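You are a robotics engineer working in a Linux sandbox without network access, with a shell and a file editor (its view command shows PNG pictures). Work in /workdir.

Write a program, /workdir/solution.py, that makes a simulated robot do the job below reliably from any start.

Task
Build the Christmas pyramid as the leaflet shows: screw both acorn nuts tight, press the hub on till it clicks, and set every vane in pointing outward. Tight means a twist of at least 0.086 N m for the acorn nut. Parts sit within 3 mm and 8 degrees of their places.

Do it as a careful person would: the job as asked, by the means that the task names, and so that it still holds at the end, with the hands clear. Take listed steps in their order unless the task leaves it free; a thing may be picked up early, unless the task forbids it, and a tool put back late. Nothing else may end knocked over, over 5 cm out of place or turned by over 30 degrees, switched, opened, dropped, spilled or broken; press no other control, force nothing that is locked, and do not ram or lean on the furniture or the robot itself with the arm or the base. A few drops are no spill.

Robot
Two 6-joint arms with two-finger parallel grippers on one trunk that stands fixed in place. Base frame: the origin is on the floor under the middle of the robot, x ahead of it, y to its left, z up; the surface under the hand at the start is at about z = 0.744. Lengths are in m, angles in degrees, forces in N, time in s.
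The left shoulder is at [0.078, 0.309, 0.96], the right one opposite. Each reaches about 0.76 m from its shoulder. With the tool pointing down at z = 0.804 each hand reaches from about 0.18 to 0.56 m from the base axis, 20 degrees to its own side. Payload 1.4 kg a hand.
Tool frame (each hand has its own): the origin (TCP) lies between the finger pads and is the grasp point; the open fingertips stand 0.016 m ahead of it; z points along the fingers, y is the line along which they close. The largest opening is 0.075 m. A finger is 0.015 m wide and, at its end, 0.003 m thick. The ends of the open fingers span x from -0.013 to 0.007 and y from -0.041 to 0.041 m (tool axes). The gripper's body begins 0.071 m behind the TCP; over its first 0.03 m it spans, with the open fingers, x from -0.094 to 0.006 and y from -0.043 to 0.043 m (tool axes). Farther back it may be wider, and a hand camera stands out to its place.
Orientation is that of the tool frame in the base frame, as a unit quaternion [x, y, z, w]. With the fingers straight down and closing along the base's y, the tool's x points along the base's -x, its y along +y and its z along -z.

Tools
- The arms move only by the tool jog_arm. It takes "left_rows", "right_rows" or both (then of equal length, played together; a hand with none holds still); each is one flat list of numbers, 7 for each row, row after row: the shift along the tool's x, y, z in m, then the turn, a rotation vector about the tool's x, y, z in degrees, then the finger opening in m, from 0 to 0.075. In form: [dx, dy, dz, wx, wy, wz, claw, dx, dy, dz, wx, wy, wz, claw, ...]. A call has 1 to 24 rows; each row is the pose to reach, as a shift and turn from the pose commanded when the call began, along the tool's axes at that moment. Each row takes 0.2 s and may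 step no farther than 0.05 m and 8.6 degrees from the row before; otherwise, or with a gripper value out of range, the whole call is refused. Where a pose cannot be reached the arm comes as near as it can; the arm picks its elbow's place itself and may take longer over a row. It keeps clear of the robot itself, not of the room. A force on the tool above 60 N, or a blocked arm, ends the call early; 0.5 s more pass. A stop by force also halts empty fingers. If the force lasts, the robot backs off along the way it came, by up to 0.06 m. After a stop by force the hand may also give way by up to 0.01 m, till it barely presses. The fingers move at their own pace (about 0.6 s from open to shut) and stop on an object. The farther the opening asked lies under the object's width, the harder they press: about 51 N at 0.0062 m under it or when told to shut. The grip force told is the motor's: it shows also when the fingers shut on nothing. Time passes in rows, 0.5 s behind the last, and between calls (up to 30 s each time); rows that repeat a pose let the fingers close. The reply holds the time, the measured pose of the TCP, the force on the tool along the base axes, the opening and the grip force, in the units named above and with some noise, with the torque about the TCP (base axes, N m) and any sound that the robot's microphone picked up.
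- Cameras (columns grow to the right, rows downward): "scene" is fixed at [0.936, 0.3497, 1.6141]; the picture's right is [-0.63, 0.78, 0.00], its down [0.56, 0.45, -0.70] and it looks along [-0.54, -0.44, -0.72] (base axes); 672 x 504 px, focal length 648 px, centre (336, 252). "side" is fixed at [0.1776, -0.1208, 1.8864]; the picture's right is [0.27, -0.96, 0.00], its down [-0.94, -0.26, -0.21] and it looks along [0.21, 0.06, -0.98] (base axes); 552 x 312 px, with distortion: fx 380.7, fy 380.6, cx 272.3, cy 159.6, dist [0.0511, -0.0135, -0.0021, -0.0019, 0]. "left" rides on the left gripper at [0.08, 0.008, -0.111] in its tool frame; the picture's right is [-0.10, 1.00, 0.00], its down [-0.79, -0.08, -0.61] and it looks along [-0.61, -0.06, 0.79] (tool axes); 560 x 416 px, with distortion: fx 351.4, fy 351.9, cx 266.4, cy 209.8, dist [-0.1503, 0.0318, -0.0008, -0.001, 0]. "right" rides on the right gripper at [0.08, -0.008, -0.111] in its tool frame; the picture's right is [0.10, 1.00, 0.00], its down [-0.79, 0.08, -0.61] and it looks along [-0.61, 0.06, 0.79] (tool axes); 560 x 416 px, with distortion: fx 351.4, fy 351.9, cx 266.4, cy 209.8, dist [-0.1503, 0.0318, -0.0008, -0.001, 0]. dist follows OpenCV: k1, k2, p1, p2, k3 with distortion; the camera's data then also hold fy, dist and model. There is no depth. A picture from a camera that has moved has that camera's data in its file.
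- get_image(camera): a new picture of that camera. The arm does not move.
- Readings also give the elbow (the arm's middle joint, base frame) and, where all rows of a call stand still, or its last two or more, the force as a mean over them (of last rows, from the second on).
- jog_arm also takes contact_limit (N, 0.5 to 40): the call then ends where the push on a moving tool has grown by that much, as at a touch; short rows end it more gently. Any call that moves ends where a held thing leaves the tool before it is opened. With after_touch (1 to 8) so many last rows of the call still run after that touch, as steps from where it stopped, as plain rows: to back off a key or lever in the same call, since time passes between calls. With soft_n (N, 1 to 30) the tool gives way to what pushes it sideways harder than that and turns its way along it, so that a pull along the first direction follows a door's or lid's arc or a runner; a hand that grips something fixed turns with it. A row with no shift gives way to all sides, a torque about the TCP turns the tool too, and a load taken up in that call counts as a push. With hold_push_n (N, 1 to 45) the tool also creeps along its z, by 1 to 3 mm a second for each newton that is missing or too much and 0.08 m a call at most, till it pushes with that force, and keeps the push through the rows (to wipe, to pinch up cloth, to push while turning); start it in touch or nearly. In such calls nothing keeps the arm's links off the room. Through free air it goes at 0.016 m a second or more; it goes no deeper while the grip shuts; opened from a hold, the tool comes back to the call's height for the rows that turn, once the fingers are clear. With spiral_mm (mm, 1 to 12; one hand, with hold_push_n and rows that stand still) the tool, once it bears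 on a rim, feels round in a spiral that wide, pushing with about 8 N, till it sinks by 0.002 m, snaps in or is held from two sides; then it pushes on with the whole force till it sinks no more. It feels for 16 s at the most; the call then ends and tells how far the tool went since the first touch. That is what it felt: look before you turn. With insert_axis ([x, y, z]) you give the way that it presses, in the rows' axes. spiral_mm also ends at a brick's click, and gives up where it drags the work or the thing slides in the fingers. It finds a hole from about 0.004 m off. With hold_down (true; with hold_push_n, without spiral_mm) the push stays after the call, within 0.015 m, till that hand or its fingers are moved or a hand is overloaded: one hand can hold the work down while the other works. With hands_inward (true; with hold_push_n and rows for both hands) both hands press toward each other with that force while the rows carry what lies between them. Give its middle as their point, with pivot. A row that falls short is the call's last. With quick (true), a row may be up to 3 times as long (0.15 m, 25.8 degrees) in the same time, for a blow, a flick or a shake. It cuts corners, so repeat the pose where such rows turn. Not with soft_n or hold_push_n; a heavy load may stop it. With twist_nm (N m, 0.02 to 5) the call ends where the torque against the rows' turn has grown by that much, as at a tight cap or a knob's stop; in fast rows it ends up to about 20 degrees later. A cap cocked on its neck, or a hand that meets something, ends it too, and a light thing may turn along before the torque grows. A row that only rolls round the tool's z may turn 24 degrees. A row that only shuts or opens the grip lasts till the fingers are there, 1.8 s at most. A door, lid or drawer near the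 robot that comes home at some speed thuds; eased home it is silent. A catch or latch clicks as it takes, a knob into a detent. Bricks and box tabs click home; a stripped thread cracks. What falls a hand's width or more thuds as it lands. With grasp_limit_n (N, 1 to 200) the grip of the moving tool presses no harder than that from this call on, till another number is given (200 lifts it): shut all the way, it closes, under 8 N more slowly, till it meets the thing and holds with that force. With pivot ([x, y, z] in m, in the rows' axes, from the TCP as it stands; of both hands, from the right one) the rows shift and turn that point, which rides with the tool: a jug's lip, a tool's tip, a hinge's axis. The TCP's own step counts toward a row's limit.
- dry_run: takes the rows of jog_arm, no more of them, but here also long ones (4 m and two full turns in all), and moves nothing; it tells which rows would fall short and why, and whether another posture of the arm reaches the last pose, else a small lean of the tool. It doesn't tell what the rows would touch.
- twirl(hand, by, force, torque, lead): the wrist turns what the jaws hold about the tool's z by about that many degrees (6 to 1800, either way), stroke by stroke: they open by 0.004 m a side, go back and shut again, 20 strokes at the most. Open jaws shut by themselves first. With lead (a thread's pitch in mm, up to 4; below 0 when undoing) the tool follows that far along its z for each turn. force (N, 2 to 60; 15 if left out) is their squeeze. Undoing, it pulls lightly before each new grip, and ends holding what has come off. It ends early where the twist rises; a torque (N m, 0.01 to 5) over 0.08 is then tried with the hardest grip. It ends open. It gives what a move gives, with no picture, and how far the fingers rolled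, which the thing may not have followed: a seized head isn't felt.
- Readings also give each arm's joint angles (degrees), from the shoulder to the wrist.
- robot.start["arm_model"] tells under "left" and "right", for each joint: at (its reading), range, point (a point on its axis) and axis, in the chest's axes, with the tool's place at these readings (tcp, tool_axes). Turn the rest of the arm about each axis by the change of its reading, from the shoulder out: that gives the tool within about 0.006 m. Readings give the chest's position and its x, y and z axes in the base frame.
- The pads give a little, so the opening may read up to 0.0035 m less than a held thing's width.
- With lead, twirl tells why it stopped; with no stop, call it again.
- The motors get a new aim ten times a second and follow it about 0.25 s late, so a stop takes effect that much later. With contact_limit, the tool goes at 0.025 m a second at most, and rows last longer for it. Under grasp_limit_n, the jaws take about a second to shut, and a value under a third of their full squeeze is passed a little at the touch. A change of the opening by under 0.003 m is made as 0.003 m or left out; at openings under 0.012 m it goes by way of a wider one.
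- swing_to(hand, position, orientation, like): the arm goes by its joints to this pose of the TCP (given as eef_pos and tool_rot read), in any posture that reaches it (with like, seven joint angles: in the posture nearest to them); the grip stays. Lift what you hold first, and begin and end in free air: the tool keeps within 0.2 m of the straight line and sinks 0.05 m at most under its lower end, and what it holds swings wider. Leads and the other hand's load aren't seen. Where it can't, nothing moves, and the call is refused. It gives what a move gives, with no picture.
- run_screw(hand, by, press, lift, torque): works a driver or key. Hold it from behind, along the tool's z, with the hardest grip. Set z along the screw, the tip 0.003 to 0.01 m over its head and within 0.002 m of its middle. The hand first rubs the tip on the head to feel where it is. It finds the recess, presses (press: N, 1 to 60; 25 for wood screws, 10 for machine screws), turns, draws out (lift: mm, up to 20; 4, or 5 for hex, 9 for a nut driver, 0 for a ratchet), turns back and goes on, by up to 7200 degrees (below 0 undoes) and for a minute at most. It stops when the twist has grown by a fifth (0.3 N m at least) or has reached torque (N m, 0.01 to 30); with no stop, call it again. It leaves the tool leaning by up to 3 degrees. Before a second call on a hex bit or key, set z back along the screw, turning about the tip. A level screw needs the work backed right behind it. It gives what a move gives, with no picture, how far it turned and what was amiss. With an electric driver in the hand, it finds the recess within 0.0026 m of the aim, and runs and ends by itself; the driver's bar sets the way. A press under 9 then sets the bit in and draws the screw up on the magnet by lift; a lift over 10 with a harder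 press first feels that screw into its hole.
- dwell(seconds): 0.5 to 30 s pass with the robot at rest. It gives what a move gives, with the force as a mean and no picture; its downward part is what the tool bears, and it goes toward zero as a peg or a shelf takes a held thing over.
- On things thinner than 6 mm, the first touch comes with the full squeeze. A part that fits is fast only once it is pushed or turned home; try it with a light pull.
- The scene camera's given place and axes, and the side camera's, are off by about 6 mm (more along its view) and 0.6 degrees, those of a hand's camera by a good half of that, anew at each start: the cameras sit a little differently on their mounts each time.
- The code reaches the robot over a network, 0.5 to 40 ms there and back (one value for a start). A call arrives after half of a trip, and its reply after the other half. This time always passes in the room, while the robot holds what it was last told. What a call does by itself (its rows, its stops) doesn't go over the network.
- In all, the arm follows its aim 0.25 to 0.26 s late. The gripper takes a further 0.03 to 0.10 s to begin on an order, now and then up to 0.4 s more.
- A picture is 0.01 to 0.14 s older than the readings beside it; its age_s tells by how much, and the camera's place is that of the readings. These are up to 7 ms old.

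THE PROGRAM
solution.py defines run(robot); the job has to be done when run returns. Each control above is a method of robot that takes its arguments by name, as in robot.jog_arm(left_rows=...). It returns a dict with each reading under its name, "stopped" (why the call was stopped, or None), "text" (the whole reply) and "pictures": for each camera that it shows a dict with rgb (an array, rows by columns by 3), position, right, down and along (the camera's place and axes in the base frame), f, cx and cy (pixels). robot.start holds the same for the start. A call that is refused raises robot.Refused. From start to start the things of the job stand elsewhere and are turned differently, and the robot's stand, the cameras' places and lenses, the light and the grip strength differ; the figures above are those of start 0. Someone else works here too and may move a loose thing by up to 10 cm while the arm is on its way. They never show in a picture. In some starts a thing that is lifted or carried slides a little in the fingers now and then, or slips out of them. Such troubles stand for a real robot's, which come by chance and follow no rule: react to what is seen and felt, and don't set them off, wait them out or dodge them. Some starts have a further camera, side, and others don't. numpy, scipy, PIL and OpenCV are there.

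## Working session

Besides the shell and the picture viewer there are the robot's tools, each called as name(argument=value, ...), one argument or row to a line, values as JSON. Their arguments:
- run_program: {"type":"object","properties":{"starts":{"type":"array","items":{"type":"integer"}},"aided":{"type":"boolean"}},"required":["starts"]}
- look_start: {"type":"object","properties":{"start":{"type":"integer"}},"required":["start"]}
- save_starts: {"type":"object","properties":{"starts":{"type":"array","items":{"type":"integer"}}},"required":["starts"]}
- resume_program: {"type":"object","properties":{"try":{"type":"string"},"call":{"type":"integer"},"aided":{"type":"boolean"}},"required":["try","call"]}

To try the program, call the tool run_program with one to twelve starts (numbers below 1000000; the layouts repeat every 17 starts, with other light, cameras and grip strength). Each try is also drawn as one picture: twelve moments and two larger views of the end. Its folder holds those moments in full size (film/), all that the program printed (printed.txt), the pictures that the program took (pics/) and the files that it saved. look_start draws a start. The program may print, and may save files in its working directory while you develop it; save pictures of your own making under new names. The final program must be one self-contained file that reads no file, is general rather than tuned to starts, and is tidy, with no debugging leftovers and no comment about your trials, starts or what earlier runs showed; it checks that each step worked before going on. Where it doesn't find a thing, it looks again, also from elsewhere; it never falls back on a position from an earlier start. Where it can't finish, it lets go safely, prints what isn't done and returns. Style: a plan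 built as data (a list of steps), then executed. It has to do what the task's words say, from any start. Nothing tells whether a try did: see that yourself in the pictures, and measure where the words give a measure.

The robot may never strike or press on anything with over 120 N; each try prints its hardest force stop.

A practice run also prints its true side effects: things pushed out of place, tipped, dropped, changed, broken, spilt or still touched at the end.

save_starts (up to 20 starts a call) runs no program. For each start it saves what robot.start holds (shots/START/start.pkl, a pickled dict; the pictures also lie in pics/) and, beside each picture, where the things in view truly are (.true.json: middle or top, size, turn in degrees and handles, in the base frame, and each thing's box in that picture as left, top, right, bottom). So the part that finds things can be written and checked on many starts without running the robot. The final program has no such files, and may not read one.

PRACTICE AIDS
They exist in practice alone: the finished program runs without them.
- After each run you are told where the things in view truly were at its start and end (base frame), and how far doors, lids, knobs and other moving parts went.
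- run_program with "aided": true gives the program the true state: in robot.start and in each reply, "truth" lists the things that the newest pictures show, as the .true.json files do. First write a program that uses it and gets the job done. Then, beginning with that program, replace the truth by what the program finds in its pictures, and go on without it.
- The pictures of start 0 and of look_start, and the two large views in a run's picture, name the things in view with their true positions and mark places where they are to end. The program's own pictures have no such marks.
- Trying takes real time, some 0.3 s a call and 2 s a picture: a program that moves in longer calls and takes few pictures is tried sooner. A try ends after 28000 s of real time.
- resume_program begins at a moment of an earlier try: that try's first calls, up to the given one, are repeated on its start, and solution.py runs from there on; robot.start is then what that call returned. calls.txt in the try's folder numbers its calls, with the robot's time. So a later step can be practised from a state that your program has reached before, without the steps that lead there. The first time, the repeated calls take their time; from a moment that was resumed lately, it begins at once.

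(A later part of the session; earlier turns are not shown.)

```bash
cd /workdir && cat src/30_arm.py src/40_vision.py
```

```text
# ---------------------------------------------------------------------------
# The arm: a turning foot, three joints in one plane, and a two-joint wrist.
# ---------------------------------------------------------------------------

class Arm:
    """Forward and inverse kinematics from robot.start["arm_model"]."""

    def __init__(self, start, side):
        model = start["arm_model"][side]
        chest = pose(np.array(start["chest axes"]).T, start["chest position"])
        self.moving = [k for k, (low, high) in enumerate(model["range"]) if high > low]
        self.at = np.radians(model["at"])[self.moving]
        self.limits = np.radians(model["range"])[self.moving]
        self.points = apply(chest, np.array(model["point"])[self.moving])
        self.axes = unit(np.array(model["axis"])[self.moving] @ chest[:3, :3].T)
        self.tool = chest @ pose(Rotation.from_matrix(np.array(model["tool_axes"]).T).as_matrix(), model["tcp"])
        self.foot = self.points[0]
        wrist = self.points[5] + self.axes[5] * (self.axes[5] @ (self.points[4] - self.points[5]))
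        self.wrist = apply(inverse(self.tool), wrist)
        outward = np.cross(self.axes[1], Z)
        self.bearing = heading(outward)
        chain = np.vstack([self.points[1:4], wrist]) - self.foot
        flat = chain @ outward + 1j * chain[:, 2]
        self.shoulder, self.links = flat[0], np.diff(flat)

    def frames(self, joints):
        """How each link has moved from the model's posture."""
        moved, result = np.eye(4), []
        for k in range(6):
            turn = rot(np.multiply.outer(joints[..., k] - self.at[k], self.axes[k]))
            moved = moved @ pose(turn, self.points[k] - turn @ self.points[k])
            result.append(moved)
        return result

    def forward(self, joints):
        return self.frames(joints)[-1] @ self.tool

    def skeleton(self, joints):
        """Foot, shoulder, elbow, the forearm's end and the wrist's centre."""
        frames = self.frames(joints)
        points = [apply(frames[k], self.points[k]) for k in range(4)]
        return np.stack(points + [apply(frames[5] @ self.tool, self.wrist)], axis=-2)

    def jacobian(self, joints):
        frames = self.frames(joints)
        axes = np.array([frame[:3, :3] @ axis for frame, axis in zip(frames, self.axes)])
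        points = np.array([apply(frame, point) for frame, point in zip(frames, self.points)])
        return np.hstack([np.cross(axes, (frames[5] @ self.tool)[:3, 3] - points), axes]).T

    def solve(self, tools):
        """Joint angles for tool poses, and the angle left to the nearest limit (below 0: out of reach)."""
        wrist = apply(tools, self.wrist) - self.foot
        outward = unit(wrist * [1, 1, 0])
        across = np.cross(Z, outward)
        ahead = tools[..., :3, 2]
        last = np.sum(ahead * outward, axis=-1) + 1j * ahead[..., 2]
        last = last / np.maximum(np.abs(last), 1e-9) * abs(self.links[2])
        span = np.sum(wrist * outward, axis=-1) + 1j * wrist[..., 2] - last - self.shoulder
        upper, fore = np.abs(self.links[:2])
        cosine = (np.abs(span) ** 2 - upper ** 2 - fore ** 2) / (2 * upper * fore)
        bend = np.exp(-1j * np.arccos(np.clip(cosine, -1, 1)))
        first = span / (upper + fore * bend)
        pitch = [-np.angle(now / then) for now, then in zip((first, first * bend, last), self.links)]
        sway = np.arcsin(np.clip(np.sum(ahead * across, axis=-1), -1, 1)) - np.arcsin(self.tool[:3, 2] @ self.axes[1])
        sway = sway * np.sign(np.cross(self.axes[4], self.tool[:3, 2]) @ self.axes[1])
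        turn = wrapped(heading(outward) - self.bearing) * self.axes[0, 2]
        joints = self.at + np.stack([turn, pitch[0], pitch[1] - pitch[0], pitch[2] - pitch[1], sway, 0 * sway], axis=-1)
        rest = inverse(self.forward(joints)) @ tools
        roll = heading(rest[..., :3, 0]) * np.sign(self.axes[5] @ self.tool[:3, 2])
        joints[..., 5] = wrapped(joints[..., 5] + roll)
        room = np.minimum(joints - self.limits[:, 0], self.limits[:, 1] - joints).min(axis=-1)
        return joints, np.where(cosine > 1, np.minimum(room, 0) + 1 - cosine, room)


# ---------------------------------------------------------------------------
# Seeing: shapes are laid over the edges in a picture.
# ---------------------------------------------------------------------------

class Node:
    """A pose with its covariance, fixed to a parent or to the room."""

    def __init__(self, local, cov=None, parent=None, shape=None, name=""):
        self.local, self.parent, self.shape, self.name = local, parent, shape, name
        self.cov = np.zeros((6, 6)) if cov is None else cov
        self.margin = -0.3 * MM

    @property
    def pose(self):
        return self.local if self.parent is None else self.parent.pose @ self.local

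    @property
    def position(self):
        return self.pose[:3, 3]

    @property
    def axis(self):
        return self.pose[:3, 2]

    @property
    def middle(self):
        return apply(self.pose, self.shape.centre)

    def rides_on(self, other):
        return self is other or (self.parent is not None and self.parent.rides_on(other))

    def fix_to(self, parent):
        self.local = self.pose if parent is None else inverse(parent.pose) @ self.pose
        self.parent = parent


class View:
    """One picture and the node of the camera that took it."""

    BINS = 12

    def __init__(self, picture, camera):
        self.camera = camera
        self.rgb = np.asarray(picture["rgb"], np.float32)
        self.size = np.array(self.rgb.shape[1::-1])
        self.focal = np.array([picture["f"], picture.get("fy", picture["f"])], float)
        self.centre = np.array([picture["cx"], picture["cy"]], float) - 0.5
        self.lens = np.asarray(picture.get("dist", np.zeros(5)), float)
        red, green, blue = np.moveaxis(self.rgb, -1, 0)
        channels = np.dstack([(red + 2 * green + blue) / 4, red - green, (red + green) / 2 - blue])
        self.channels = cv2.GaussianBlur(channels, (0, 0), 0.6)
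        self.smooth = cv2.GaussianBlur(self.rgb, (0, 0), 1.2)
        self._find_edges(cv2.GaussianBlur(channels, (0, 0), 1.0))

    def _find_edges(self, channels):
        gx, gy = (cv2.Sobel(channels, cv2.CV_32F, *order, scale=1 / 8) for order in ((1, 0), (0, 1)))
        xx, xy, yy = (np.sum(a * b, axis=2) for a, b in ((gx, gx), (gx, gy), (gy, gy)))
        strength = np.sqrt((xx + yy + np.hypot(xx - yy, 2 * xy)) / 2)
        angle = np.arctan2(2 * xy, xx - yy) / 2
        self.noise = max(float(np.percentile(strength, 35)), 0.5)
        v, u = np.indices(strength.shape, np.float32)
        ahead, behind = (cv2.remap(strength, u + s * np.cos(angle), v + s * np.sin(angle), cv2.INTER_LINEAR)
                         for s in (1, -1))
        ridge = (strength >= ahead) & (strength > behind) & (strength > 1.0 + 2.2 * self.noise)
        offset = ((ahead - behind)[ridge] / (2 * (2 * strength - ahead - behind)[ridge] + 1e-6))
        self.edge_angle = angle[ridge]
        self.edge_cell = np.argwhere(ridge)
        self.edge_pixel = self.edge_cell[:, ::-1] + offset[:, None] * np.c_[np.cos(angle[ridge]), np.sin(angle[ridge])]
        self.edge_weight = strength[ridge] / (strength[ridge] + 2.5)
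        self._nearest = None

    @property
    def nearest(self):
        """For each direction and pixel, the number of the nearest edge point that runs that way."""
        if self._nearest is None:
            self._nearest = np.zeros((self.BINS,) + self.rgb.shape[:2], np.int32)
            for k in range(self.BINS):
                chosen = np.flatnonzero(np.abs(wrapped(self.edge_angle - k * np.pi / self.BINS, np.pi)) < 19 * DEG)
                if len(chosen):
                    empty = np.ones(self.rgb.shape[:2], np.uint8)
                    empty[tuple(self.edge_cell[chosen].T)] = 0
                    labels = cv2.distanceTransformWithLabels(empty, cv2.DIST_L2, 5, labelType=cv2.DIST_LABEL_PIXEL)[1]
                    self._nearest[k] = chosen[np.clip(labels - 1, 0, len(chosen) - 1)]
        return self._nearest

    def pixels(self, points):
        """Where points appear, and whether that is inside the picture."""
        seen = apply(inverse(self.camera.pose), points)
        flat = np.clip(seen[..., :2] / np.maximum(seen[..., 2:], 1e-3), -2, 2)
        x, y = flat[..., 0], flat[..., 1]
        k1, k2, p1, p2, k3 = self.lens
        r2 = x * x + y * y
        gain = 1 + r2 * (k1 + r2 * (k2 + r2 * k3))
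        bent = np.stack([x * gain + 2 * p1 * x * y + p2 * (r2 + 2 * x * x),
                         y * gain + 2 * p2 * x * y + p1 * (r2 + 2 * y * y)], axis=-1)
        pixels = bent * self.focal + self.centre
        inside = (seen[..., 2] > 0.03) & (r2 < 1.8) & np.all((pixels > 3) & (pixels < self.size - 4), axis=-1)
        return pixels, inside

    def rays(self, pixels):
        matrix = np.array([[self.focal[0], 0, self.centre[0]], [0, self.focal[1], self.centre[1]], [0, 0, 1]])
        flat = cv2.undistortPoints(np.asarray(pixels, float).reshape(-1, 1, 2), matrix, self.lens)[:, 0]
        return unit(np.c_[flat, np.ones(len(flat))]) @ self.camera.pose[:3, :3].T

    def visible(self, points, blockers):
        result = self.pixels(points)[1]
        for node in blockers:
            if result.any():
                back = inverse(node.pose)
                result[result] = ~node.shape.blocks(apply(back, self.camera.position),
                                                    apply(back, points[result]), node.margin)
        return result

    def colours(self, pixels):
        u, v = np.clip(np.round(pixels).astype(int), 0, self.size - 1).T
        return self.smooth[v.T, u.T]

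    def crossings(self, pixels, normals, reach=5):
        """Offsets along the normals, and weights, of the clearest edges near each pixel."""
        steps = np.arange(-reach - 1, reach + 1.1, 0.5)
        along = np.c_[-normals[:, 1], normals[:, 0]]
        profile = 0
        for side in (-1.5, -0.5, 0.5, 1.5):
            grid = ((pixels + side * along)[:, None] + normals[:, None] * steps[:, None]).astype(np.float32)
            profile = profile + cv2.remap(self.channels, grid, None, cv2.INTER_CUBIC, borderMode=cv2.BORDER_REPLICATE) / 4
        slope = norm(profile[:, 2:] - profile[:, :-2])
        before, here, after = slope[:, :-2], slope[:, 1:-1], slope[:, 2:]
        around = cv2.dilate(slope, np.ones((1, 13), np.uint8))[:, 1:-1]
        peak = (here >= before) & (here > after) & (here > 0.22 * around)
        excess = np.maximum(here - 2.2 * self.noise, 0) * peak
        weights = excess / (excess + 2.0)
        offsets = steps[2:-2] + np.clip(0.25 * (after - before) / (2 * here - before - after + 1e-6), -0.3, 0.3)
        best = np.argsort(-weights, axis=1)[:, :3]
        return np.take_along_axis(offsets, best, 1), np.take_along_axis(weights, best, 1)


class Outline:
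    """The edge points of one thing that one view should show."""

    def __init__(self, view, thing, blockers, spacing=3.0):
        self.view, self.thing = view, thing
        eye = apply(inverse(thing.pose), view.camera.position)
        spacing *= max(1.0, (thing.shape.radius / 0.09) ** 0.6)
        points, tangents = thing.shape.edges(eye, spacing * norm(eye - thing.shape.centre) / view.focal[0])
        keep = view.visible(apply(thing.pose, points), [thing])
        self.whole = len(points) - np.sum(view.pixels(apply(thing.pose, points))[1] & ~keep)
        keep[keep] = view.visible(apply(thing.pose, points[keep]), [b for b in blockers if b is not thing])
        self.points, self.tangents = points[keep], tangents[keep]

    def projected(self, free=()):
        """Pixels, edge normals, and how the pixels move with a twist of each free node."""
        view, where = self.view, self.thing.pose
        points = apply(where, self.points)
        probes = view.pixels(points + np.vstack([np.zeros(3), np.eye(3) * 1e-5])[:, None])[0]
        gradient = np.moveaxis(probes[1:] - probes[0], 0, 2) / 1e-5
        along = unit(np.einsum("nij,nj->ni", gradient, self.tangents @ where[:3, :3].T))
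        motion = np.zeros((len(points), 2, 6 * len(free)))
        for k, node in enumerate(free):
            sign = int(self.thing.rides_on(node)) - int(view.camera.rides_on(node))
            if sign:
                axes = sign * (np.eye(3) if node.parent is None else node.parent.pose[:3, :3])
                motion[:, :, 6 * k:6 * k + 3] = gradient @ axes
                motion[:, :, 6 * k + 3:6 * k + 6] = np.cross((points - node.position)[:, None], gradient) @ axes
        return probes[0], np.c_[-along[:, 1], along[:, 0]], motion

    def support(self, tolerance=1.0):
        """For each point, how well an edge in the picture bears it out (0 to 1)."""
        if not len(self.points):
            return np.zeros(0)
        pixels, normals, _ = self.projected()
        offsets, weights = self.view.crossings(pixels, normals, reach=3)
        return np.max(weights * np.exp(-0.5 * (offsets / tolerance) ** 2), axis=1)


class Fit:
    """Moves free nodes, as far as their covariances allow, till the things' outlines lie on edges."""

    EDGE_SIGMA = 1.3

    def __init__(self, views, things, free, blockers):
        self.views, self.things, self.free, self.blockers = views, things, free, blockers
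        self.priors = [node.local for node in free]
        self.roots = np.zeros((6 * len(free),) * 2)
        for k, node in enumerate(free):
            values, vectors = np.linalg.eigh(node.cov)
            self.roots[6 * k:6 * k + 6, 6 * k:6 * k + 6] = vectors * np.sqrt(np.maximum(values, 0))
        self.state = np.zeros(6 * len(free))
        self.information = np.eye(len(self.state))
        self.count, self.quality, self.outlines = 0, 0.0, []

    def place(self, state):
        self.state = state
        for node, prior, twist in zip(self.free, self.priors, (self.roots @ state).reshape(-1, 6)):
            node.local = nudged(prior, twist)

    def undo(self):
        self.place(0 * self.state)

    def trace(self):
        outlines = (Outline(view, thing, self.blockers) for view in self.views for thing in self.things)
        self.outlines = [outline for outline in outlines if len(outline.points) > 2]
        return bool(self.outlines)

    def search(self, tries=60, width=6.0):
        """Coarse stage: pulls many starts onto the nearest edges and keeps the best."""
        if not self.trace():
            return self
        rng = np.random.default_rng(0)
        states = self.state + rng.normal(size=(tries, len(self.state))) * np.linspace(0, 1.7, tries)[:, None] ** 0.5
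        stride = 1 + sum(len(outline.points) for outline in self.outlines) // 400
        groups = []
        for outline in self.outlines:
            pixels, normals, motion = (a[::stride] for a in outline.projected(self.free))
            bins = np.round(heading(normals) / np.pi * View.BINS).astype(int) % View.BINS
            groups.append((outline.view, pixels, normals, motion @ self.roots, bins))
        slopes = np.vstack([np.einsum("ni,nik->nk", group[2], group[3]) for group in groups])
        for sigma in np.r_[np.geomspace(width, 1.2, 8), 1.2]:
            gaps, weights = [], []
            for view, pixels, normals, motion, bins in groups:
                moved = pixels + np.moveaxis(motion @ (states - self.state).T, 2, 0)
                cell = np.clip(np.round(moved).astype(int), 0, view.size - 1)
                edge = view.nearest[bins, cell[..., 1], cell[..., 0]]
                offset = view.edge_pixel[edge] - moved
                gaps.append(np.sum(offset * normals, axis=2))
                miss = (0.7 * gaps[-1] ** 2 + 0.3 * np.sum(offset ** 2, axis=2)) / sigma ** 2
                weights.append(view.edge_weight[edge] / (1 + miss / 3) ** 2)
            gaps, weights = np.hstack(gaps), np.hstack(weights)
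            scores = weights.sum(axis=1) * stride - 0.6 * np.sum(states ** 2, axis=1)
            weights = weights * stride / (sigma * self.EDGE_SIGMA) ** 2
            matrices = (slopes.T * weights[:, None]) @ slopes + np.eye(len(self.state))
            states = states + np.linalg.solve(matrices, ((weights * gaps) @ slopes - states)[..., None])[..., 0]
        self.place(states[np.argmax(scores)])
        return self

    def refine(self, widths=(1.5, 0.9)):
        """Fine stage: weighted least squares on edges found across the outlines."""
        self.count, self.quality = 0, 0.0
        for width in widths:
            if not self.trace():
                return self
            slopes, offsets, strengths = [], [], []
            for outline in self.outlines:
                pixels, normals, motion = outline.projected(self.free)
                found = outline.view.crossings(pixels, normals)
                slopes.append(np.einsum("ni,nik->nk", normals, motion) @ self.roots)
                offsets.append(found[0])
                strengths.append(found[1])
            slopes, offsets, strengths = np.vstack(slopes), np.vstack(offsets), np.vstack(strengths)
            state = self.state
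            for sigma in np.geomspace(width, 0.7, 6):
                gaps = offsets - (slopes @ (state - self.state))[:, None]
                likely = strengths * np.exp(-0.5 * (gaps / sigma) ** 2)
                shares = likely / (likely.sum(axis=1, keepdims=True) + 0.25) / self.EDGE_SIGMA ** 2
                self.information = (slopes.T * shares.sum(axis=1)) @ slopes + np.eye(len(state))
                state = state + np.linalg.solve(self.information, np.sum(shares * gaps, axis=1) @ slopes - state)
            self.place(state)
            self.count = len(gaps)
            self.quality = float(np.mean(np.max(strengths * np.exp(-0.5 * gaps ** 2), axis=1)))
        return self

    def covariance(self, node):
        k = 6 * self.free.index(node)
        return (self.roots @ np.linalg.solve(self.information, self.roots.T))[k:k + 6, k:k + 6]

    def support(self, thing, view=None):
        """Mean support and number of the visible edge points of one thing."""
        values = [o.support() for o in self.outlines if o.thing is thing and view in (None, o.view)]
        values = np.concatenate(values + [np.zeros(0)])
        return (float(values.mean()) if len(values) else 0.0), len(values)


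def camera_pose(picture):
    axes = np.array([picture["right"], picture["down"], picture["along"]], float).T
    return pose(Rotation.from_matrix(axes).as_matrix(), picture["position"])
```

```bash
cd /workdir && cat w/dev.py w/pm.py w/par.json w/exp.py w/kin.py w/show.py; cat solution.py
```

```text
import glob,sys,pickle,time,json
sys.path.insert(0,'/workdir/w')
for _f in sorted(glob.glob('/workdir/src/*.py')): exec(compile(open(_f).read(),_f,'exec'))
from mont import mont
from show import load
from plot import plot
np.set_printoptions(suppress=True,precision=2,linewidth=200)
def draw(view,things,blockers=None,s=2,crop=None,flip=True,gamma=1.0,dots=True):
    im=cv2.resize(view.rgb[:,:,::-1].astype(np.uint8),None,fx=s,fy=s,interpolation=cv2.INTER_CUBIC)
    if gamma!=1: im=(255*(im/255.)**gamma).astype(np.uint8)
    for t in things:
        o=Outline(view,t,things if blockers is None else blockers)
        if not len(o.points): continue
        px=o.projected()[0]; sp=o.support()
        for p,q in zip(px,sp):
            c=(0,255,0) if q>0.4 else (255,0,255)
            x,y=((p+.5)*s-.5)
            if s>=3: cv2.circle(im,(int(round(x)),int(round(y))),1,c,-1)
            elif s>=1.5: im[int(y):int(y)+2,int(x):int(x)+2]=c
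            else: im[int(round(y)),int(round(x))]=c
    if crop is not None:
        c,r=crop; c=view.pixels(np.array(c))[0]; rx,ry=np.broadcast_to(r,2)
        x0=int(np.clip(c[0]-rx,0,view.size[0]-2*rx)*s); y0=int(np.clip(c[1]-ry,0,view.size[1]-2*ry)*s); im=im[y0:y0+int(2*ry*s),x0:x0+int(2*rx*s)]
    return np.ascontiguousarray(im[::-1,::-1] if flip and view.size[0]==560 else im)
def tw(t): return np.r_[t[:3]*1000,t[3:]/DEG]
def tool_pose(r,h): return pose(Rotation.from_quat(r[h+'_tool_rot']).as_matrix(),r[h+'_eef_pos'])
def shapefit(make,par,names,jobs,iters=3,sig=1.2,prior=3.0):
    """make(par)-> sets shapes; jobs: list of Fit"""
    for it in range(iters):
        n=len(names); H=np.eye(n)/prior**2; g=np.zeros(n); data=[]
        make(par)
        for F in jobs:
            F.refine((sig,))
            if not F.trace(): continue
            rows=[]
            for o in F.outlines:
                px,nr,mo=o.projected(F.free); off,w=o.view.crossings(px,nr)
                eye=apply(inverse(o.thing.pose),o.view.camera.position)
                step=3.0*max(1.0,(o.thing.shape.radius/0.09)**0.6)*norm(eye-o.thing.shape.centre)/o.view.focal[0]
                allp=o.thing.shape.edges(eye,step)[0]
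                from scipy.spatial import cKDTree
                idx=cKDTree(allp).query(o.points)[1]
                rows.append([o,px,nr,np.einsum('ni,nik->nk',nr,mo)@F.roots,off,w,eye,step,idx,len(allp),np.zeros((len(px),n))])
            data.append((F,rows))
        for k,nm in enumerate(names):
            p2=dict(par); p2[nm]+=1e-3; make(p2)
            for F,rows in data:
                for r in rows:
                    o=r[0]; allp=o.thing.shape.edges(r[6],r[7])[0]
                    d,i=cKDTree(allp).query(o.points)
                    r[10][:,k]=np.where(d<2e-5,np.sum((o.view.pixels(apply(o.thing.pose,allp[i]))[0]-r[1])*r[2],1)/1e-3,0)
        make(par)
        for F,rows in data:
            A=np.vstack([r[3] for r in rows]);B=np.vstack([r[10] for r in rows]);off=np.vstack([r[4] for r in rows]);w=np.vstack([r[5] for r in rows])
            l=w*np.exp(-.5*(off/sig)**2); sh=l/(l.sum(1,keepdims=True)+.25)/1.3**2; W=sh.sum(1); b=(sh*off).sum(1)
            AA=(A.T*W)@A+np.eye(A.shape[1]); AB=(A.T*W)@B; ga=A.T@b-F.state
            H+=(B.T*W)@B-AB.T@np.linalg.solve(AA,AB); g+=B.T@b-AB.T@np.linalg.solve(AA,ga)
        d=np.linalg.solve(H,g)*1.3
        for k,nm in enumerate(names): par[nm]+=d[k]
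    make(par); sd=np.sqrt(np.diag(np.linalg.inv(H)))
    print(' '.join(f'{nm}={par[nm]:.2f}({sd[k]:.2f},{d[k]:+.2f})' for k,nm in enumerate(names)),'q',np.mean([F.quality for F in jobs]).round(3))
from dev import *
from truth import truth
import os
par=dict(bx=0,H=24,R=108.7,cx=66.2,cy=51.7,cr=20.2,sq=75,sh=6.25,wr=9,wh=3,pr=2.4,ph=23.5,R2=110,z2=2,R3=112,z3=7,z4=12,
 x0=-186,x1=142,y0=-400,y1=396,
 w0=-160,w1=-132,wy0=-165,wy1=-355,wz=21,t0=-108,t1=-100.5,tz=21.5,
 s0=73,s1=103,sy0=283,sy1=377,sz=14,
 vx=-146,vz=21.5,v0=-3.5,vl=48.5,vw=3.5,vh=12,u0=37,b0=7.5,u1=84.5,b1=22.5,u2=94,b2=14,u3=97.5,ba=35,bt=1,bz=6,
 pa=3.5,pb=6.5,pw=7.5,pc=10,pd=14,pe=10,pf=19,pg=8,pk=8.3,PL=112,ST=18,sr=3,
 bw=12.3,bh=75,br=4.8,bm=4.7,
 ch=10,cb=1,ho=30,hr=9.7,c1=8,c2=6.5,cz=56,cz2=60,c3=7.8,sp=2.5,
 HR=27,HH=18,hz=16,hs=18,hq=3.9,nr=12,nz=12,nh=21,n1=10,n2=6)
if os.path.exists('/workdir/w/par.json'): par.update(json.load(open('/workdir/w/par.json')))
def shapes(p):
    globals().update({'_'+k:v for k,v in p.items()}); S={}
    b=Shape([Turned([(_wr,_H),(_wr,_H+_wh,1),(_pr,_H+_wh),(_pr,_H+_ph)],(_bx,0))],
      [Rim((_bx,0,_H),_R)]+[Rim((_bx+a*_cx,b*_cy,_H),_cr) for a in(-1,1) for b in(-1,1)]+[Rim((_bx,a*_sq,_H),_sh,0) for a in(-1,1)],[Turned([(_R,0),(_R,_H)],(_bx,0))])
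    S['base']=b
    S['board']=Shape([box((_x0,_x1),(_y0,_y1),(-12,0))])
    S['rack']=Shape([box((_w0,_w1),(_wy1,_wy0),(0,_wz)),box((_t0,_t1),(_wy1,_wy0),(0,_tz))])
    S['stand']=Shape([box((_s0,_s1),(_sy0,_sy1),(0,_sz))])
    c,s=np.cos(_ba*DEG),np.sin(_ba*DEG)
    S['vane']=Shape([box((_vx+_v0,_vx+_vl),(-_vw,_vw),(_vz,_vz+_vh)),Convex([(_vx+u,k*v*c-t*s,_vz+_bz+k*v*s+t*c) for u,v in((_u0,_b0),(_u1,_b1),(_u2,_b2),(_u3,0)) for k in(-1,1) for t in(-_bt,_bt)],crease=100)])
    end=[(10.5,0),(10.5,_pa),(_pw,_pb),(_pe,_pc,1),(_pe,_pd,1),(_pg,_pf)]
    S['pillar']=Shape([Turned([(e[0],14+e[1])+e[2:] for e in end]+[(_pk,14+_PL/2)]+[(e[0],14+_PL-e[1])+e[2:] for e in end[:0:-1]]+[(10.5,14+_PL,1),(_sr,14+_PL),(_sr,14+_PL+_ST-1),(_sr-1,14+_PL+_ST)])])
    an=np.linspace(-np.pi/2,np.pi/2,7)
    S['beam']=Shape([Convex([(_bw*np.sin(a),k*(86.5-_bw+_bw*np.cos(a)),z) for a in an for k in(-1,1) for z in(0,10)])],[Rim((0,y,10),r) for y,r in((-_bh,_br),(0,_bm),(_bh,_br))])
    S['light']=Shape([Turned([(19,0),(19,16,1)])])
    S['carousel']=Shape([Turned([(46,_cb),(46,_ch,1),(_c1,_ch),(_c2,_ch+4),(_c2,_cz-3),(_c3,_cz),(4.5,_cz2),(_sp,_cz2),(_sp,157)])],[Rim((k*_ho,0,_ch),_hr) for k in(-1,1)])
    S['hub']=Shape([Turned([(_HR,0),(_HR,_hz,1),(_HR,_HH)])],[Rim((_hs*np.cos(a),_hs*np.sin(a),_HH),_hq,a) for a in np.arange(6)*np.pi/3])
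    S['nut']=Shape([Turned([(_nr-.7,0),(_nr,1),(_nr,_nz),(_n1,_nz+.5*(_nh-_nz)),(_n2,_nz+.866*(_nh-_nz)),(2.5,_nh-.2),(0,_nh)])])
    return S
ALL=[]
def mk(p):
    S=shapes(p)
    for n in ALL: n.shape=S[n.name]
def kitpose(T):
    g=lambda n:np.array([t['centre'] for t in T if n in t['name']])
    v=g('vane');p=g('pillar');b=g('beam'); u=p.mean(0)-v.mean(0); a=np.arctan2(u[1],u[0])-np.arctan2(0.59,0.112)
    R=rot(a*Z); return pose(R,np.vstack([v,p,b]).mean(0)-R@np.array([(-23.9*6+88*2-160)/9,(-260*6+660)/9,(25.7*6+73*2+13)/9])*MM)
def world(s,T=None):
    T=T or truth(s); K=Node(kitpose(T)); W=[]
    def add(name,p=(0,0,0)): W.append(Node(shift(np.array(p)*MM),parent=K,name=name))
    add('base');add('board');add('rack');add('rack',(150,0,0));add('stand');add('beam',(-160,0,8))
    for x in(0,150):
        for y in(-180,-260,-340): add('vane',(x,y,0))
    for y in(300,360): add('pillar',(88,y,0))
    for t in T:
        if t['tilt']==0 and abs(t['foot_top_z'][0]-K.position[2])<0.002:
            for nm in('light','carousel'):
                if nm in t['name']: W.append(Node(pose(rot(Z*(t['yaw']+90)*DEG),[*t['centre'][:2],K.position[2]]),name=nm))
    ALL.extend(W); mk(par); return K,W
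def fingers(tool,w):
    o=[]
    for s in(-1,1):
        n=Node(shift([0,s*w/2,0]),parent=tool,shape=Shape([Convex([(x,s*y,z) for x,y,z in[(6,0,16),(-9,0,16),(6,3,16),(-9,3,16),(6,0,-60),(6,25,-60),(-80,0,-60),(-80,25,-60)]])])); n.margin=0.003; o.append(n)
    o.append(Node(np.eye(4),parent=tool,shape=Shape([box((-94,6),(-60,60),(-100,-55))])))
    return o
def slim(v): v._nearest=None; v.smooth=None; v.rgb=v.rgb.astype(np.uint8)
def save(): json.dump(par,open('/workdir/w/par.json','w'))
{"bx": -1.0646371288784398, "H": 15.379849633101975, "R": 108.97132137778678, "cx": 65.87217705936789, "cy": 51.43300165239408, "cr": 20.2, "sq": 73.87903642630232, "sh": 6.25, "wr": 9, "wh": 3, "pr": 2.4, "ph": 23.5, "R2": 110, "z2": 2, "R3": 112, "z3": 7, "z4": 12, "x0": -179.8162039642173, "x1": 137.79794887318693, "y0": -398.27830416195167, "y1": 399.3121302777151, "w0": -159.79416388878818, "w1": -131.46375115202687, "wy0": -165.5320425843142, "wy1": -354.55231087323455, "wz": 20.33637146195067, "t0": -106.90558067862936, "t1": -105.33331098708351, "tz": 21.5, "s0": 72.78740123164349, "s1": 103.94063102251498, "sy0": 284.84551203626796, "sy1": 375.84108252359493, "sz": 14, "vx": -146, "vz": 21.5, "v0": -3.5, "vl": 48.5, "vw": 3.5, "vh": 12, "u0": 37, "b0": 7.5, "u1": 84.5, "b1": 22.5, "u2": 94, "b2": 14, "u3": 97.5, "ba": 35, "bt": 1, "bz": 6, "pa": 3.5, "pb": 6.5, "pw": 7.5, "pc": 10, "pd": 14, "pe": 10, "pf": 19, "pg": 8, "pk": 8.3, "PL": 112, "ST": 18, "sr": 3, "bw": 12.3, "bh": 75, "br": 4.8, "bm": 4.7, "ch": 10, "cb": 1, "ho": 31.2125130332618, "hr": 9.7, "c1": 8, "c2": 6.5, "cz": 56, "cz2": 60, "c3": 7.8, "sp": 2.5, "HR": 27, "HH": 18, "hz": 16, "hs": 18, "hq": 3.9, "nr": 12, "nz": 12, "nh": 21, "n1": 10, "n2": 6}import numpy as np, pickle, time
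from kin import *
np.set_printoptions(suppress=True,precision=2,linewidth=200)
class X:
    def __init__(s,robot):
        s.robot=robot; s.r=robot.start
        st=robot.start if 'arm_model' in robot.start else pickle.load(open('/workdir/shots/0/start.pkl','rb'))
        s.kin={h:Kin(st,h) for h in('left','right')}
        if 'left_eef_pos' not in s.r: s.r=robot.dwell(seconds=0.5)
        s.cmd={h:pose(s.r,h) for h in s.kin}; s.claw={h:min(0.075,s.r[h+'_gripper_width']) if s.r[h+'_grip_force']<2 else 0 for h in s.kin}; s.log=[]; s.pics=[]
    def rep(s,h,tag=''):
        r=s.r;M=pose(r,h);C=s.cmd[h]
        ex={k:v for k,v in r.items() if not(k.startswith(('left_','right_','chest')) or k in('t','text','stopped','truth','pictures') or 'joints allow' in k)}
        print(tag,h,'t',r['t'],'p',M[:3,3]*1000,'err',(M[:3,3]-C[:3,3])*1000,np.degrees(logr(M[:3,:3]@C[:3,:3].T)),r['stopped'] or '','F',r[h+'_ft_force'],'w',r[h+'_gripper_width'],r[h+'_grip_force'],ex or '')
        s.log.append((h,C.copy(),{k:v for k,v in r.items() if k not in('pictures','text')}))
    def path(s,h,Ms,claw=None,tag='',**k):
        if claw is not None: s.claw[h]=claw
        for a in range(0,len(Ms),24):
            rows=[];C=inv(s.cmd[h])
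            for M in Ms[a:a+24]:
                D=C@M; rows+=list(D[:3,3])+list(np.degrees(logr(D[:3,:3])))+[s.claw[h]]
            s.r=s.robot.jog_arm(**{h+'_rows':[float(x) for x in rows]},**k); s.cmd[h]=M.copy()
        s.rep(h,tag); return s.r
    def go(s,h,M,claw=None,step=0.03,hold=0,**k):
        q,e=s.kin[h].ik(M,joints(s.r,h))
        if e>1e-3: print('UNREACHABLE',h,M[:3,3],e,np.degrees(q)); return None
        C=s.cmd[h]; d=M[:3,3]-C[:3,3]; w=logr(M[:3,:3]@C[:3,:3].T)
        n=int(max(1,np.ceil(np.linalg.norm(d)/step),np.ceil(np.degrees(np.linalg.norm(w))/8)))
        return s.path(h,[T(rotv(w*i/n)@C[:3,:3],C[:3,3]+d*i/n) for i in range(1,n+1)]+[M]*hold,claw,**k)
    def pic(s,c,tag=''):
        r=s.robot.get_image(camera=c); p=dict(r['pictures'][c]); p['cam']=c; p['tag']=tag;p['truth']=r.get('truth')
        p['r']={k:v for k,v in s.r.items() if k not in('pictures','text','truth')}; p['cmd']=s.cmd.get(c); s.pics.append(p); return p
    def save(s): pickle.dump(dict(log=s.log,pics=s.pics),open('data.pkl','wb'))
import numpy as np
from scipy.spatial.transform import Rotation as Rot
def rotv(w):
    a=np.sqrt(w[0]*w[0]+w[1]*w[1]+w[2]*w[2])
    if a<1e-12: return np.eye(3)
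    x,y,z=w[0]/a,w[1]/a,w[2]/a
    K=np.array([[0,-z,y],[z,0,-x],[-y,x,0]])
    return np.eye(3)+np.sin(a)*K+(1-np.cos(a))*K@K
def logr(R): return Rot.from_matrix(R).as_rotvec()
def T(R=None,p=(0,0,0)):
    M=np.eye(4)
    if R is not None: M[:3,:3]=R
    M[:3,3]=p; return M
def inv(M): return T(M[:3,:3].T,-M[:3,:3].T@M[:3,3])
def Rz(d): return rotv(np.array([0,0,np.radians(d)]))
def Ry(d): return rotv(np.array([0,np.radians(d),0]))
def Rx(d): return rotv(np.array([np.radians(d),0,0]))
DOWN=np.diag([-1.,1,-1])
def ori(yaw,pitch,roll=0): return Rz(yaw)@Ry(-pitch)@DOWN@Rz(roll)
J=[0,1,3,4,5,6]
class Kin:
    def __init__(s,start,h):
        m=start['arm_model'][h]
        C=np.array(start['chest axes']).T; c=np.array(start['chest position'])
        s.at=np.radians(m['at'])[J]; s.lim=np.radians(m['range'])[J]
        s.pt=np.array(m['point'])[J]@C.T+c; ax=np.array(m['axis'])[J]@C.T; s.ax=ax/np.linalg.norm(ax,axis=1)[:,None]
        s.T0=T(Rot.from_matrix(C@np.array(m['tool_axes']).T).as_matrix(),C@m['tcp']+c)
    def fk(s,q,full=False):
        R=np.eye(3);p=np.zeros(3);A=[];P=[]
        for i in range(6):
            A.append(R@s.ax[i]);P.append(R@s.pt[i]+p)
            Ri=rotv(s.ax[i]*(q[i]-s.at[i])); p=p+R@(s.pt[i]-Ri@s.pt[i]); R=R@Ri
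        M=T(R,p)@s.T0
        if not full: return M
        A=np.array(A);P=np.array(P)
        return M,np.vstack([np.cross(A,M[:3,3]-P).T,A.T]),P
    def ik(s,M,q):
        q=np.array(q,float);W=np.array([1,1,1,.2,.2,.2])
        for it in range(40):
            F,Jm,_=s.fk(q,True)
            e=np.r_[M[:3,3]-F[:3,3],logr(M[:3,:3]@F[:3,:3].T)]*W
            if np.linalg.norm(e)<2e-5: break
            Jw=Jm*W[:,None]
            d=np.linalg.solve(Jw.T@Jw+1e-5*np.eye(6),Jw.T@e)
            q=np.clip(q+d*min(1,0.4/np.abs(d).max()),s.lim[:,0],s.lim[:,1])
        return q,np.linalg.norm(e)
def pose(r,h): return T(Rot.from_quat(r[h+'_tool_rot']).as_matrix(),r[h+'_eef_pos'])
def joints(r,h): return np.radians(r[h+'_joint angles'])[J]
import sys,pickle,cv2,glob
from mont import *
def load(run):
    a=(str(run)+'.*').split('.')
    return pickle.load(open(glob.glob(f'/workdir/runs/{int(a[0]):03d}_start{a[1]}/data.pkl')[0],'rb'))
if __name__=='__main__':
    P=load(sys.argv[1])['pics']; cols=int(sys.argv[2]); sc=float(sys.argv[3]); idx=list(eval(sys.argv[4]))
    mont([P[i]['rgb'][::-1,::-1,::-1] if P[i]['cam'] in('left','right') else P[i]['rgb'][:,:,::-1] for i in idx],cols,sys.argv[5] if len(sys.argv)>5 else '/workdir/w/a.png',sc,[f"{i} {P[i]['cam']} {P[i]['tag']}" for i in idx])
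import sys; sys.path.insert(0,'/workdir/w')
from exp import *
def run(robot):
    sys.stdout=open('log.txt','w')
    x=X(robot); rng=np.random.default_rng(2)
    t=[t for t in robot.start['truth'] if 'beam' in t['name']][0]
    K=T(Rz(t['yaw']+90),t['centre'])@T(None,[.16,0,-.013])
    foot={'left':np.array([.06,.3]),'right':np.array([.06,-.3])}
    def jgo(h,M,tag=''):
        k=x.kin[h]; q0=k.ik(x.cmd[h],joints(x.r,h))[0]; q1,e=k.ik(M,k.at)
        if e>1e-4 or np.min(np.minimum(q1-k.lim[:,0],k.lim[:,1]-q1))<0.08 or q1[2]<0.5: return False
        n=int(np.abs(q1-q0).sum()/0.1)+1
        Ms=[k.fk(q0+(q1-q0)*i/n) for i in range(1,n+1)]
        for m in Ms:
            l=(inv(K)@m)[:3,3]
            if l[2]<(0.19 if l[1]>0.02 else 0.075) or l[0]>0.12 or m[0,3]<0.27: return False
        x.path(h,Ms+[Ms[-1]],tag=tag); return True
    park={'left':T(ori(30,0),[0.29,0.45,1.0]),'right':T(ori(-30,0),[0.29,-0.45,1.0])}
    for h in park: x.go(h,park[h])
    x.pic('scene'); x.pic('side')
    for h in('right','left'):
        n=0
        while n<30:
            tg=(K@[rng.uniform(-.12,.1),rng.uniform(-.33,.02) if h=='right' else rng.uniform(-.05,.33),.02,1])[:3]
            yaw=np.degrees(np.arctan2(*(tg[:2]-foot[h])[::-1]))
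            R=Rz(yaw)@Rx(rng.normal()*15)@ori(0,rng.uniform(-15,30),rng.uniform(-80,80)*rng.uniform())
            a=R@np.array([-0.61,0,0.79]); d=rng.uniform(.2,.42)
            if a[2]<-.4 and jgo(h,T(R,tg-a*(d-.135))): x.pic(h,'cal'); n+=1
        if h=='right':
            M0=T(ori(20,15),(K@[-.04,-.02,.09,1])[:3]); x.go(h,M0)
            for i in range(12):
                x.go(h,T(rotv(rng.normal(size=3)*0.015)@M0[:3,:3],M0[:3,3]+rng.normal(size=3)*0.005),step=0.004,hold=1); x.pic(h,'fine')
        x.go(h,park[h])
    x.go('right',T(ori(60,40),[0.25,-0.03,1.0]))
    for r,w in((0,.075),(40,.075),(90,.075),(110,0.0),(70,0.03),(-60,0.03),(-110,0.03)):
        x.go('left',T(ori(-30,0,r),[0.34,0.14,0.98]),claw=w,hold=2); x.pic('right','grip'); x.pic('left','own')
    x.save(); sys.stdout.flush()
```

View /workdir/start0/pics/000_scene.png

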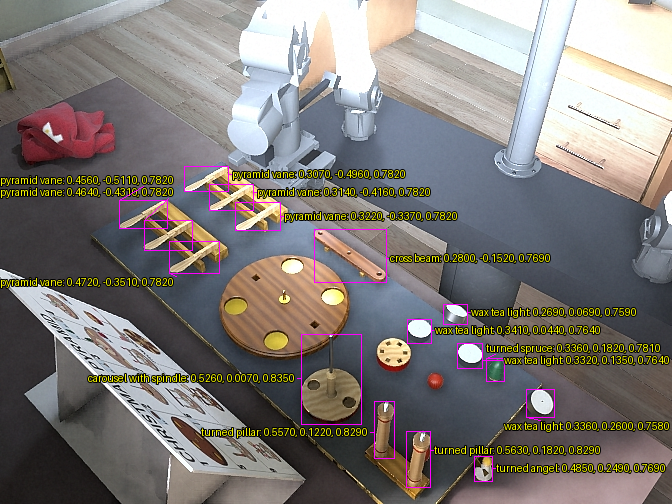

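```bash
cd /workdir && python3 w/show.py 5 3 1.0 "[0,3,6,9,26,29,14,18,21]" && cat w/t2.py w/t3.py w/t4.py w/mont.py w/zoom.py w/truth.py w/plot.py
```

```text
exec(open('w/t1.py').read().split("shapefit(")[0].replace("print(i,h","(i,h").replace("R=107","R=108.7").replace("cx=65,cy=52,cr=21","cx=66.2,cy=51.7,cr=20.2").replace("wh=2,","wh=3,").replace("ph=22","ph=23.5"))
from scipy.optimize import least_squares
def model(x,p):
    h=p['cam']; T0=tool_pose(p['r'],h); m=inverse(T0)@camera_pose(p)
    c=shift([.38,0,.8]); return nudged(c,x[:6])@inverse(c)@T0@nudged(m,x[6:12])
cam={}
for h in HANDS:
    J=[F for F in jobs if P[F.i]['cam']==h and F.i!=28]
    def res(x):
        return np.concatenate([tw(difference(model(x,P[F.i])@shift([0,0,.25]),F.views[0].camera.pose@shift([0,0,.25])))/[1,1,1,.2,.2,.2] for F in J]+[tw(x[6:])/[3,3,3,.3,.3,.3]])
    s=least_squares(res,np.zeros(12),x_scale=1e-3); print(h,tw(s.x[:6]),tw(s.x[6:])); print(s.fun[:-6].reshape(-1,6)*[1,1,1,.2,.2,.2]); cam[h]=s.x
VW={}
def V(i):
    if i not in VW: VW[i]=View(P[i],Node(model(cam[P[i]['cam']],P[i])))
    return VW[i]
pickle.dump({i:model(cam[P[i]['cam']],P[i]) for i in range(len(P)) if P[i]['cam'] in HANDS},open('w/cams5.pkl','wb'))
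O=np.array([.384,-.0165,.747])
def tri(*obs):
    A=np.zeros((3,3));b=np.zeros(3)
    for i,u,v in obs:
        d=V(i).rays([559-u,415-v])[0]; M=np.eye(3)-np.outer(d,d); A+=M;b+=M@V(i).camera.position
    x=np.linalg.solve(A,b)
    return (x-O)*1000,np.array([norm(V(i).pixels(x)[0]-[559-u,415-v]) for i,u,v in obs])
def onz(i,u,v,z):
    d=V(i).rays([559-u,415-v])[0];c=V(i).camera.position; return (c+d*(O[2]+z/1000-c[2])/d[2]-O)*1000
print('bar near-left',tri((16,213,318),(17,(895-605)/.9,294/.9),(18,(1563-1210)/.9,255/.9)))
print('bar far-left',tri((16,231.5,261.5),(17,287.5,281),(18,333.5,267)))
print('thin near',tri((16,245,218),(17,256.5,240.5),(18,283,254)),'far',tri((16,248.5,207.5),(17,248.5,231),(18,267,252)))
print('stem root top L',tri((16,241,291),(17,335,284.5),(21,139.5,324)),'R',tri((16,257,293.5),(17,347.5,276.5),(21,134,338.5)))
print('stem end top L',tri((16,271,195),(17,266,203.5),(21,260,351)),'R',tri((16,283.5,197),(17,277,197.5),(21,257,368)))
print('stem root bottom',tri((16,243,302.5),(17,331.5,297)))
print('blade',tri((16,323,166),(17,262,159),(21,(955-605-22)/.9,415+10))); print(tri((16,316,148),(17,244,149)),tri((16,297,133),(17,221,146)))
print('blade root',tri((16,258,216),(21,228,337),(18,297,220)),tri((16,283,228),(21,223.5,372.5)))
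print('blade side L',tri((16,259,131),(21,(933-605)/.9,(746-454)/.9),(20,305/.9-27,(583-454)/.9+8)))
for n,(i,u,v) in dict(a=(16,100/.9,325/.9),b=(16,280/.9,370/.9),c=(14,(1445-1008)/.9,(1490-1122)/.9),d=(14,(1510-1008)/.9,(1310-1122)/.9),e=(40,(1502-1288)/1.15,(868-478)/1.15),f=(38,386/1.15,(705-478)/1.15),g=(7,(2010-1512)/.9,(615-374)/.9)).items(): print(n,onz(i,u,v,0))
print('stand',tri((36,(917-644)/1.15,471/1.15),(37,(1571-1288)/1.15,281/1.15),(39,(966-644)/1.15,(699-478)/1.15)),onz(36,(917-644)/1.15,471/1.15,0),onz(36,(1075-644)/1.15,464/1.15,0),onz(36,(917-644)/1.15,455/1.15,14),onz(36,(1066-644)/1.15,412/1.15,14))
exec(open('w/t1.py').read().split("shapefit(")[0].replace("print(i,h","(i,h").replace("R=107","R=108.7").replace("cx=65,cy=52,cr=21","cx=66.2,cy=51.7,cr=20.2").replace("wh=2,","wh=3,").replace("ph=22","ph=23.5"))
from scipy.optimize import least_squares
st=pickle.load(open('shots/5/start.pkl','rb')); A={h:Arm(st,h) for h in HANDS}
for i in (0,7,28): 
    h=P[i]['cam'];q,r=A[h].solve(tool_pose(P[i]['r'],h)); print(q/DEG,P[i]['r'][h+'_joint angles'],tw(difference(A[h].forward(q),tool_pose(P[i]['r'],h))),A[h].wrist*1000,np.abs(A[h].links)*1000)
def model(x,p):
    h=p['cam']; T0=tool_pose(p['r'],h); m=inverse(T0)@camera_pose(p); x=x[12:24] if h=='right' else x
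    q=A[h].solve(T0)[0]
    return A[h].forward(q+x[:6])@nudged(m,x[6:12])
J=[F for F in jobs if F.i!=28]
def res(x):
    K=shift(x[24:27])
    return np.concatenate([tw(difference(model(x,P[F.i])@shift([0,0,.25]),K@F.views[0].camera.pose@shift([0,0,.25])))/[.5,.5,.5,.15,.15,.15] for F in J]+[np.r_[x[k:k+6]/2/DEG,tw(x[k+6:k+12])/[3,3,3,.3,.3,.3]] for k in(0,12)]+[x[24:27]/[.003,.0005,.004]])
s=least_squares(res,np.zeros(27),x_scale=1e-3); x=s.x
for k in(0,12): print(x[k:k+6]/DEG,tw(x[k+6:k+12]))
print(x[24:]*1000); print(s.fun[:6*len(J)].reshape(-1,6)*[.5,.5,.5,.15,.15,.15])
cam={h:x for h in HANDS}
exec("VW={}"+open('w/t2.py').read().split("VW={}")[1].replace(",(21,139.5,324)","").replace(",(21,134,338.5)","").replace(",(21,260,351)","").replace(",(21,257,368)",""))
from pm import *
jobs=[]
for s in [s for s in range(34) if s!=27]:
    T=truth(s)
    if sum('vane' in t['name'] for t in T)<6: continue
    K,W=world(s); p=pickle.load(open(f'shots/{s}/start.pkl','rb'))['pictures']['scene']
    cam=Node(camera_pose(p),spread(6,.6)); v=View(p,cam)
    F=Fit([v],W,[cam],W).search(40,8).refine(); slim(v); jobs.append(F); 
    if s<8: print(s,F.count,round(F.quality,2),tw(F.roots@F.state))
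nm='bx H R x0 x1 y0 y1 w0 w1 wy0 wy1 wz t0 t1 s0 s1 sy0 sy1'.split()
shapefit(mk,par,nm,jobs,3,3.0);shapefit(mk,par,nm+['cx','cy','sq','ho'],jobs,3,1.3)
save()
print(np.mean([tw(F.roots@F.state) for F in jobs],0),np.std([tw(F.roots@F.state) for F in jobs],0))
mont([draw(jobs[k].views[0],jobs[k].things,s=1.5) for k in(13,14)],2,'w/a.png')
import cv2, numpy as np, sys
def mont(ims, cols, out, scale=1.0, labels=None):
    ims=[cv2.imread(i) if isinstance(i,str) else i for i in ims]
    ims=[cv2.resize(i,None,fx=scale,fy=scale,interpolation=cv2.INTER_AREA if scale<1 else cv2.INTER_CUBIC) for i in ims]
    h=max(i.shape[0] for i in ims); w=max(i.shape[1] for i in ims)
    rows=(len(ims)+cols-1)//cols
    M=np.zeros((rows*h,cols*w,3),np.uint8)
    for k,i in enumerate(ims):
        if i.ndim==2: i=cv2.cvtColor(i,cv2.COLOR_GRAY2BGR)
        r,c=divmod(k,cols); M[r*h:r*h+i.shape[0],c*w:c*w+i.shape[1]]=i
        if labels: cv2.putText(M,str(labels[k]),(c*w+4,r*h+16),cv2.FONT_HERSHEY_SIMPLEX,0.5,(0,255,0),1)
    cv2.imwrite(out,M)
if __name__=='__main__':
    out=sys.argv[1]; cols=int(sys.argv[2]); sc=float(sys.argv[3]); fs=sys.argv[4:]
    mont(fs,cols,out,sc,[f[-28:] for f in fs])
import cv2,numpy as np
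from mont import mont
def zoom(p,x0,y0,x1,y1,s=4,flip=True,grid=20,gamma=1.0):
    "coordinates are those of the flipped picture"
    im=p['rgb'][::-1,::-1,::-1] if flip else p['rgb'][:,:,::-1]
    c=cv2.resize(np.ascontiguousarray(im[y0:y1,x0:x1]),None,fx=s,fy=s,interpolation=cv2.INTER_CUBIC)
    if gamma!=1: c=(255*(c/255.)**gamma).astype(np.uint8)
    if grid:
        for x in range((x0//grid+1)*grid,x1,grid):
            X=int((x-x0+.5)*s); cv2.line(c,(X,0),(X,6),(0,255,0)); cv2.putText(c,str(x),(X-10,16),0,0.35,(0,255,0))
            for y in range((y0//grid+1)*grid,y1,grid): cv2.circle(c,(X,int((y-y0+.5)*s)),1,(0,255,0),-1)
        for y in range((y0//grid+1)*grid,y1,grid):
            Y=int((y-y0+.5)*s); cv2.putText(c,str(y),(0,Y+4),0,0.35,(0,255,0))
    return c
import json,glob,sys
def truth(s):
    T=[]
    for f in sorted(glob.glob(f'/workdir/shots/{s}/pics/*.true.json')):
        for t in json.load(open(f))['things']:
            if not any(u['name']==t['name'] and u.get('centre',u.get('top'))==t.get('centre',t.get('top')) for u in T): T.append(t)
    return T
if __name__=='__main__':
  for s in sys.argv[1:]:
    print('==',s)
    for t in truth(s):
        if t['name'] in('pyramid vane',): continue
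        print({k:v for k,v in t.items() if k!='box'})
import cv2,numpy as np
COL=[(200,0,0),(0,0,220),(0,150,0),(200,0,200),(0,160,200),(80,80,80),(200,150,0)]
def plot(series,w=900,h=200,title='',dots=False):
    im=np.full((h,w,3),255,np.uint8)
    S=[(np.arange(len(s)),np.array(s,float)) if not isinstance(s,tuple) else (np.array(s[0],float),np.array(s[1],float)) for s in series]
    x0=min(s[0].min() for s in S);x1=max(s[0].max() for s in S)+1e-9;y0=min(s[1].min() for s in S);y1=max(s[1].max() for s in S)+1e-9
    f=lambda x,y:np.c_[45+(x-x0)/(x1-x0)*(w-55),h-14-(y-y0)/(y1-y0)*(h-24)].astype(np.int32)
    for y in np.linspace(y0,y1,5):
        p=f(np.array([x0,x1]),np.array([y,y])); cv2.line(im,tuple(p[0]),tuple(p[1]),(220,220,220)); cv2.putText(im,'%.3g'%y,(0,int(p[0,1])+3),0,0.35,(0,0,0))
    for k,(x,y) in enumerate(S):
        p=f(x,y)
        if not dots: cv2.polylines(im,[p],False,COL[k%7],1,cv2.LINE_AA)
        else:
            for a in p: cv2.circle(im,tuple(a),2,COL[k%7],-1)
    cv2.putText(im,title+'  x %.3g..%.3g'%(x0,x1),(50,h-2),0,0.4,(0,0,0)); return im
```

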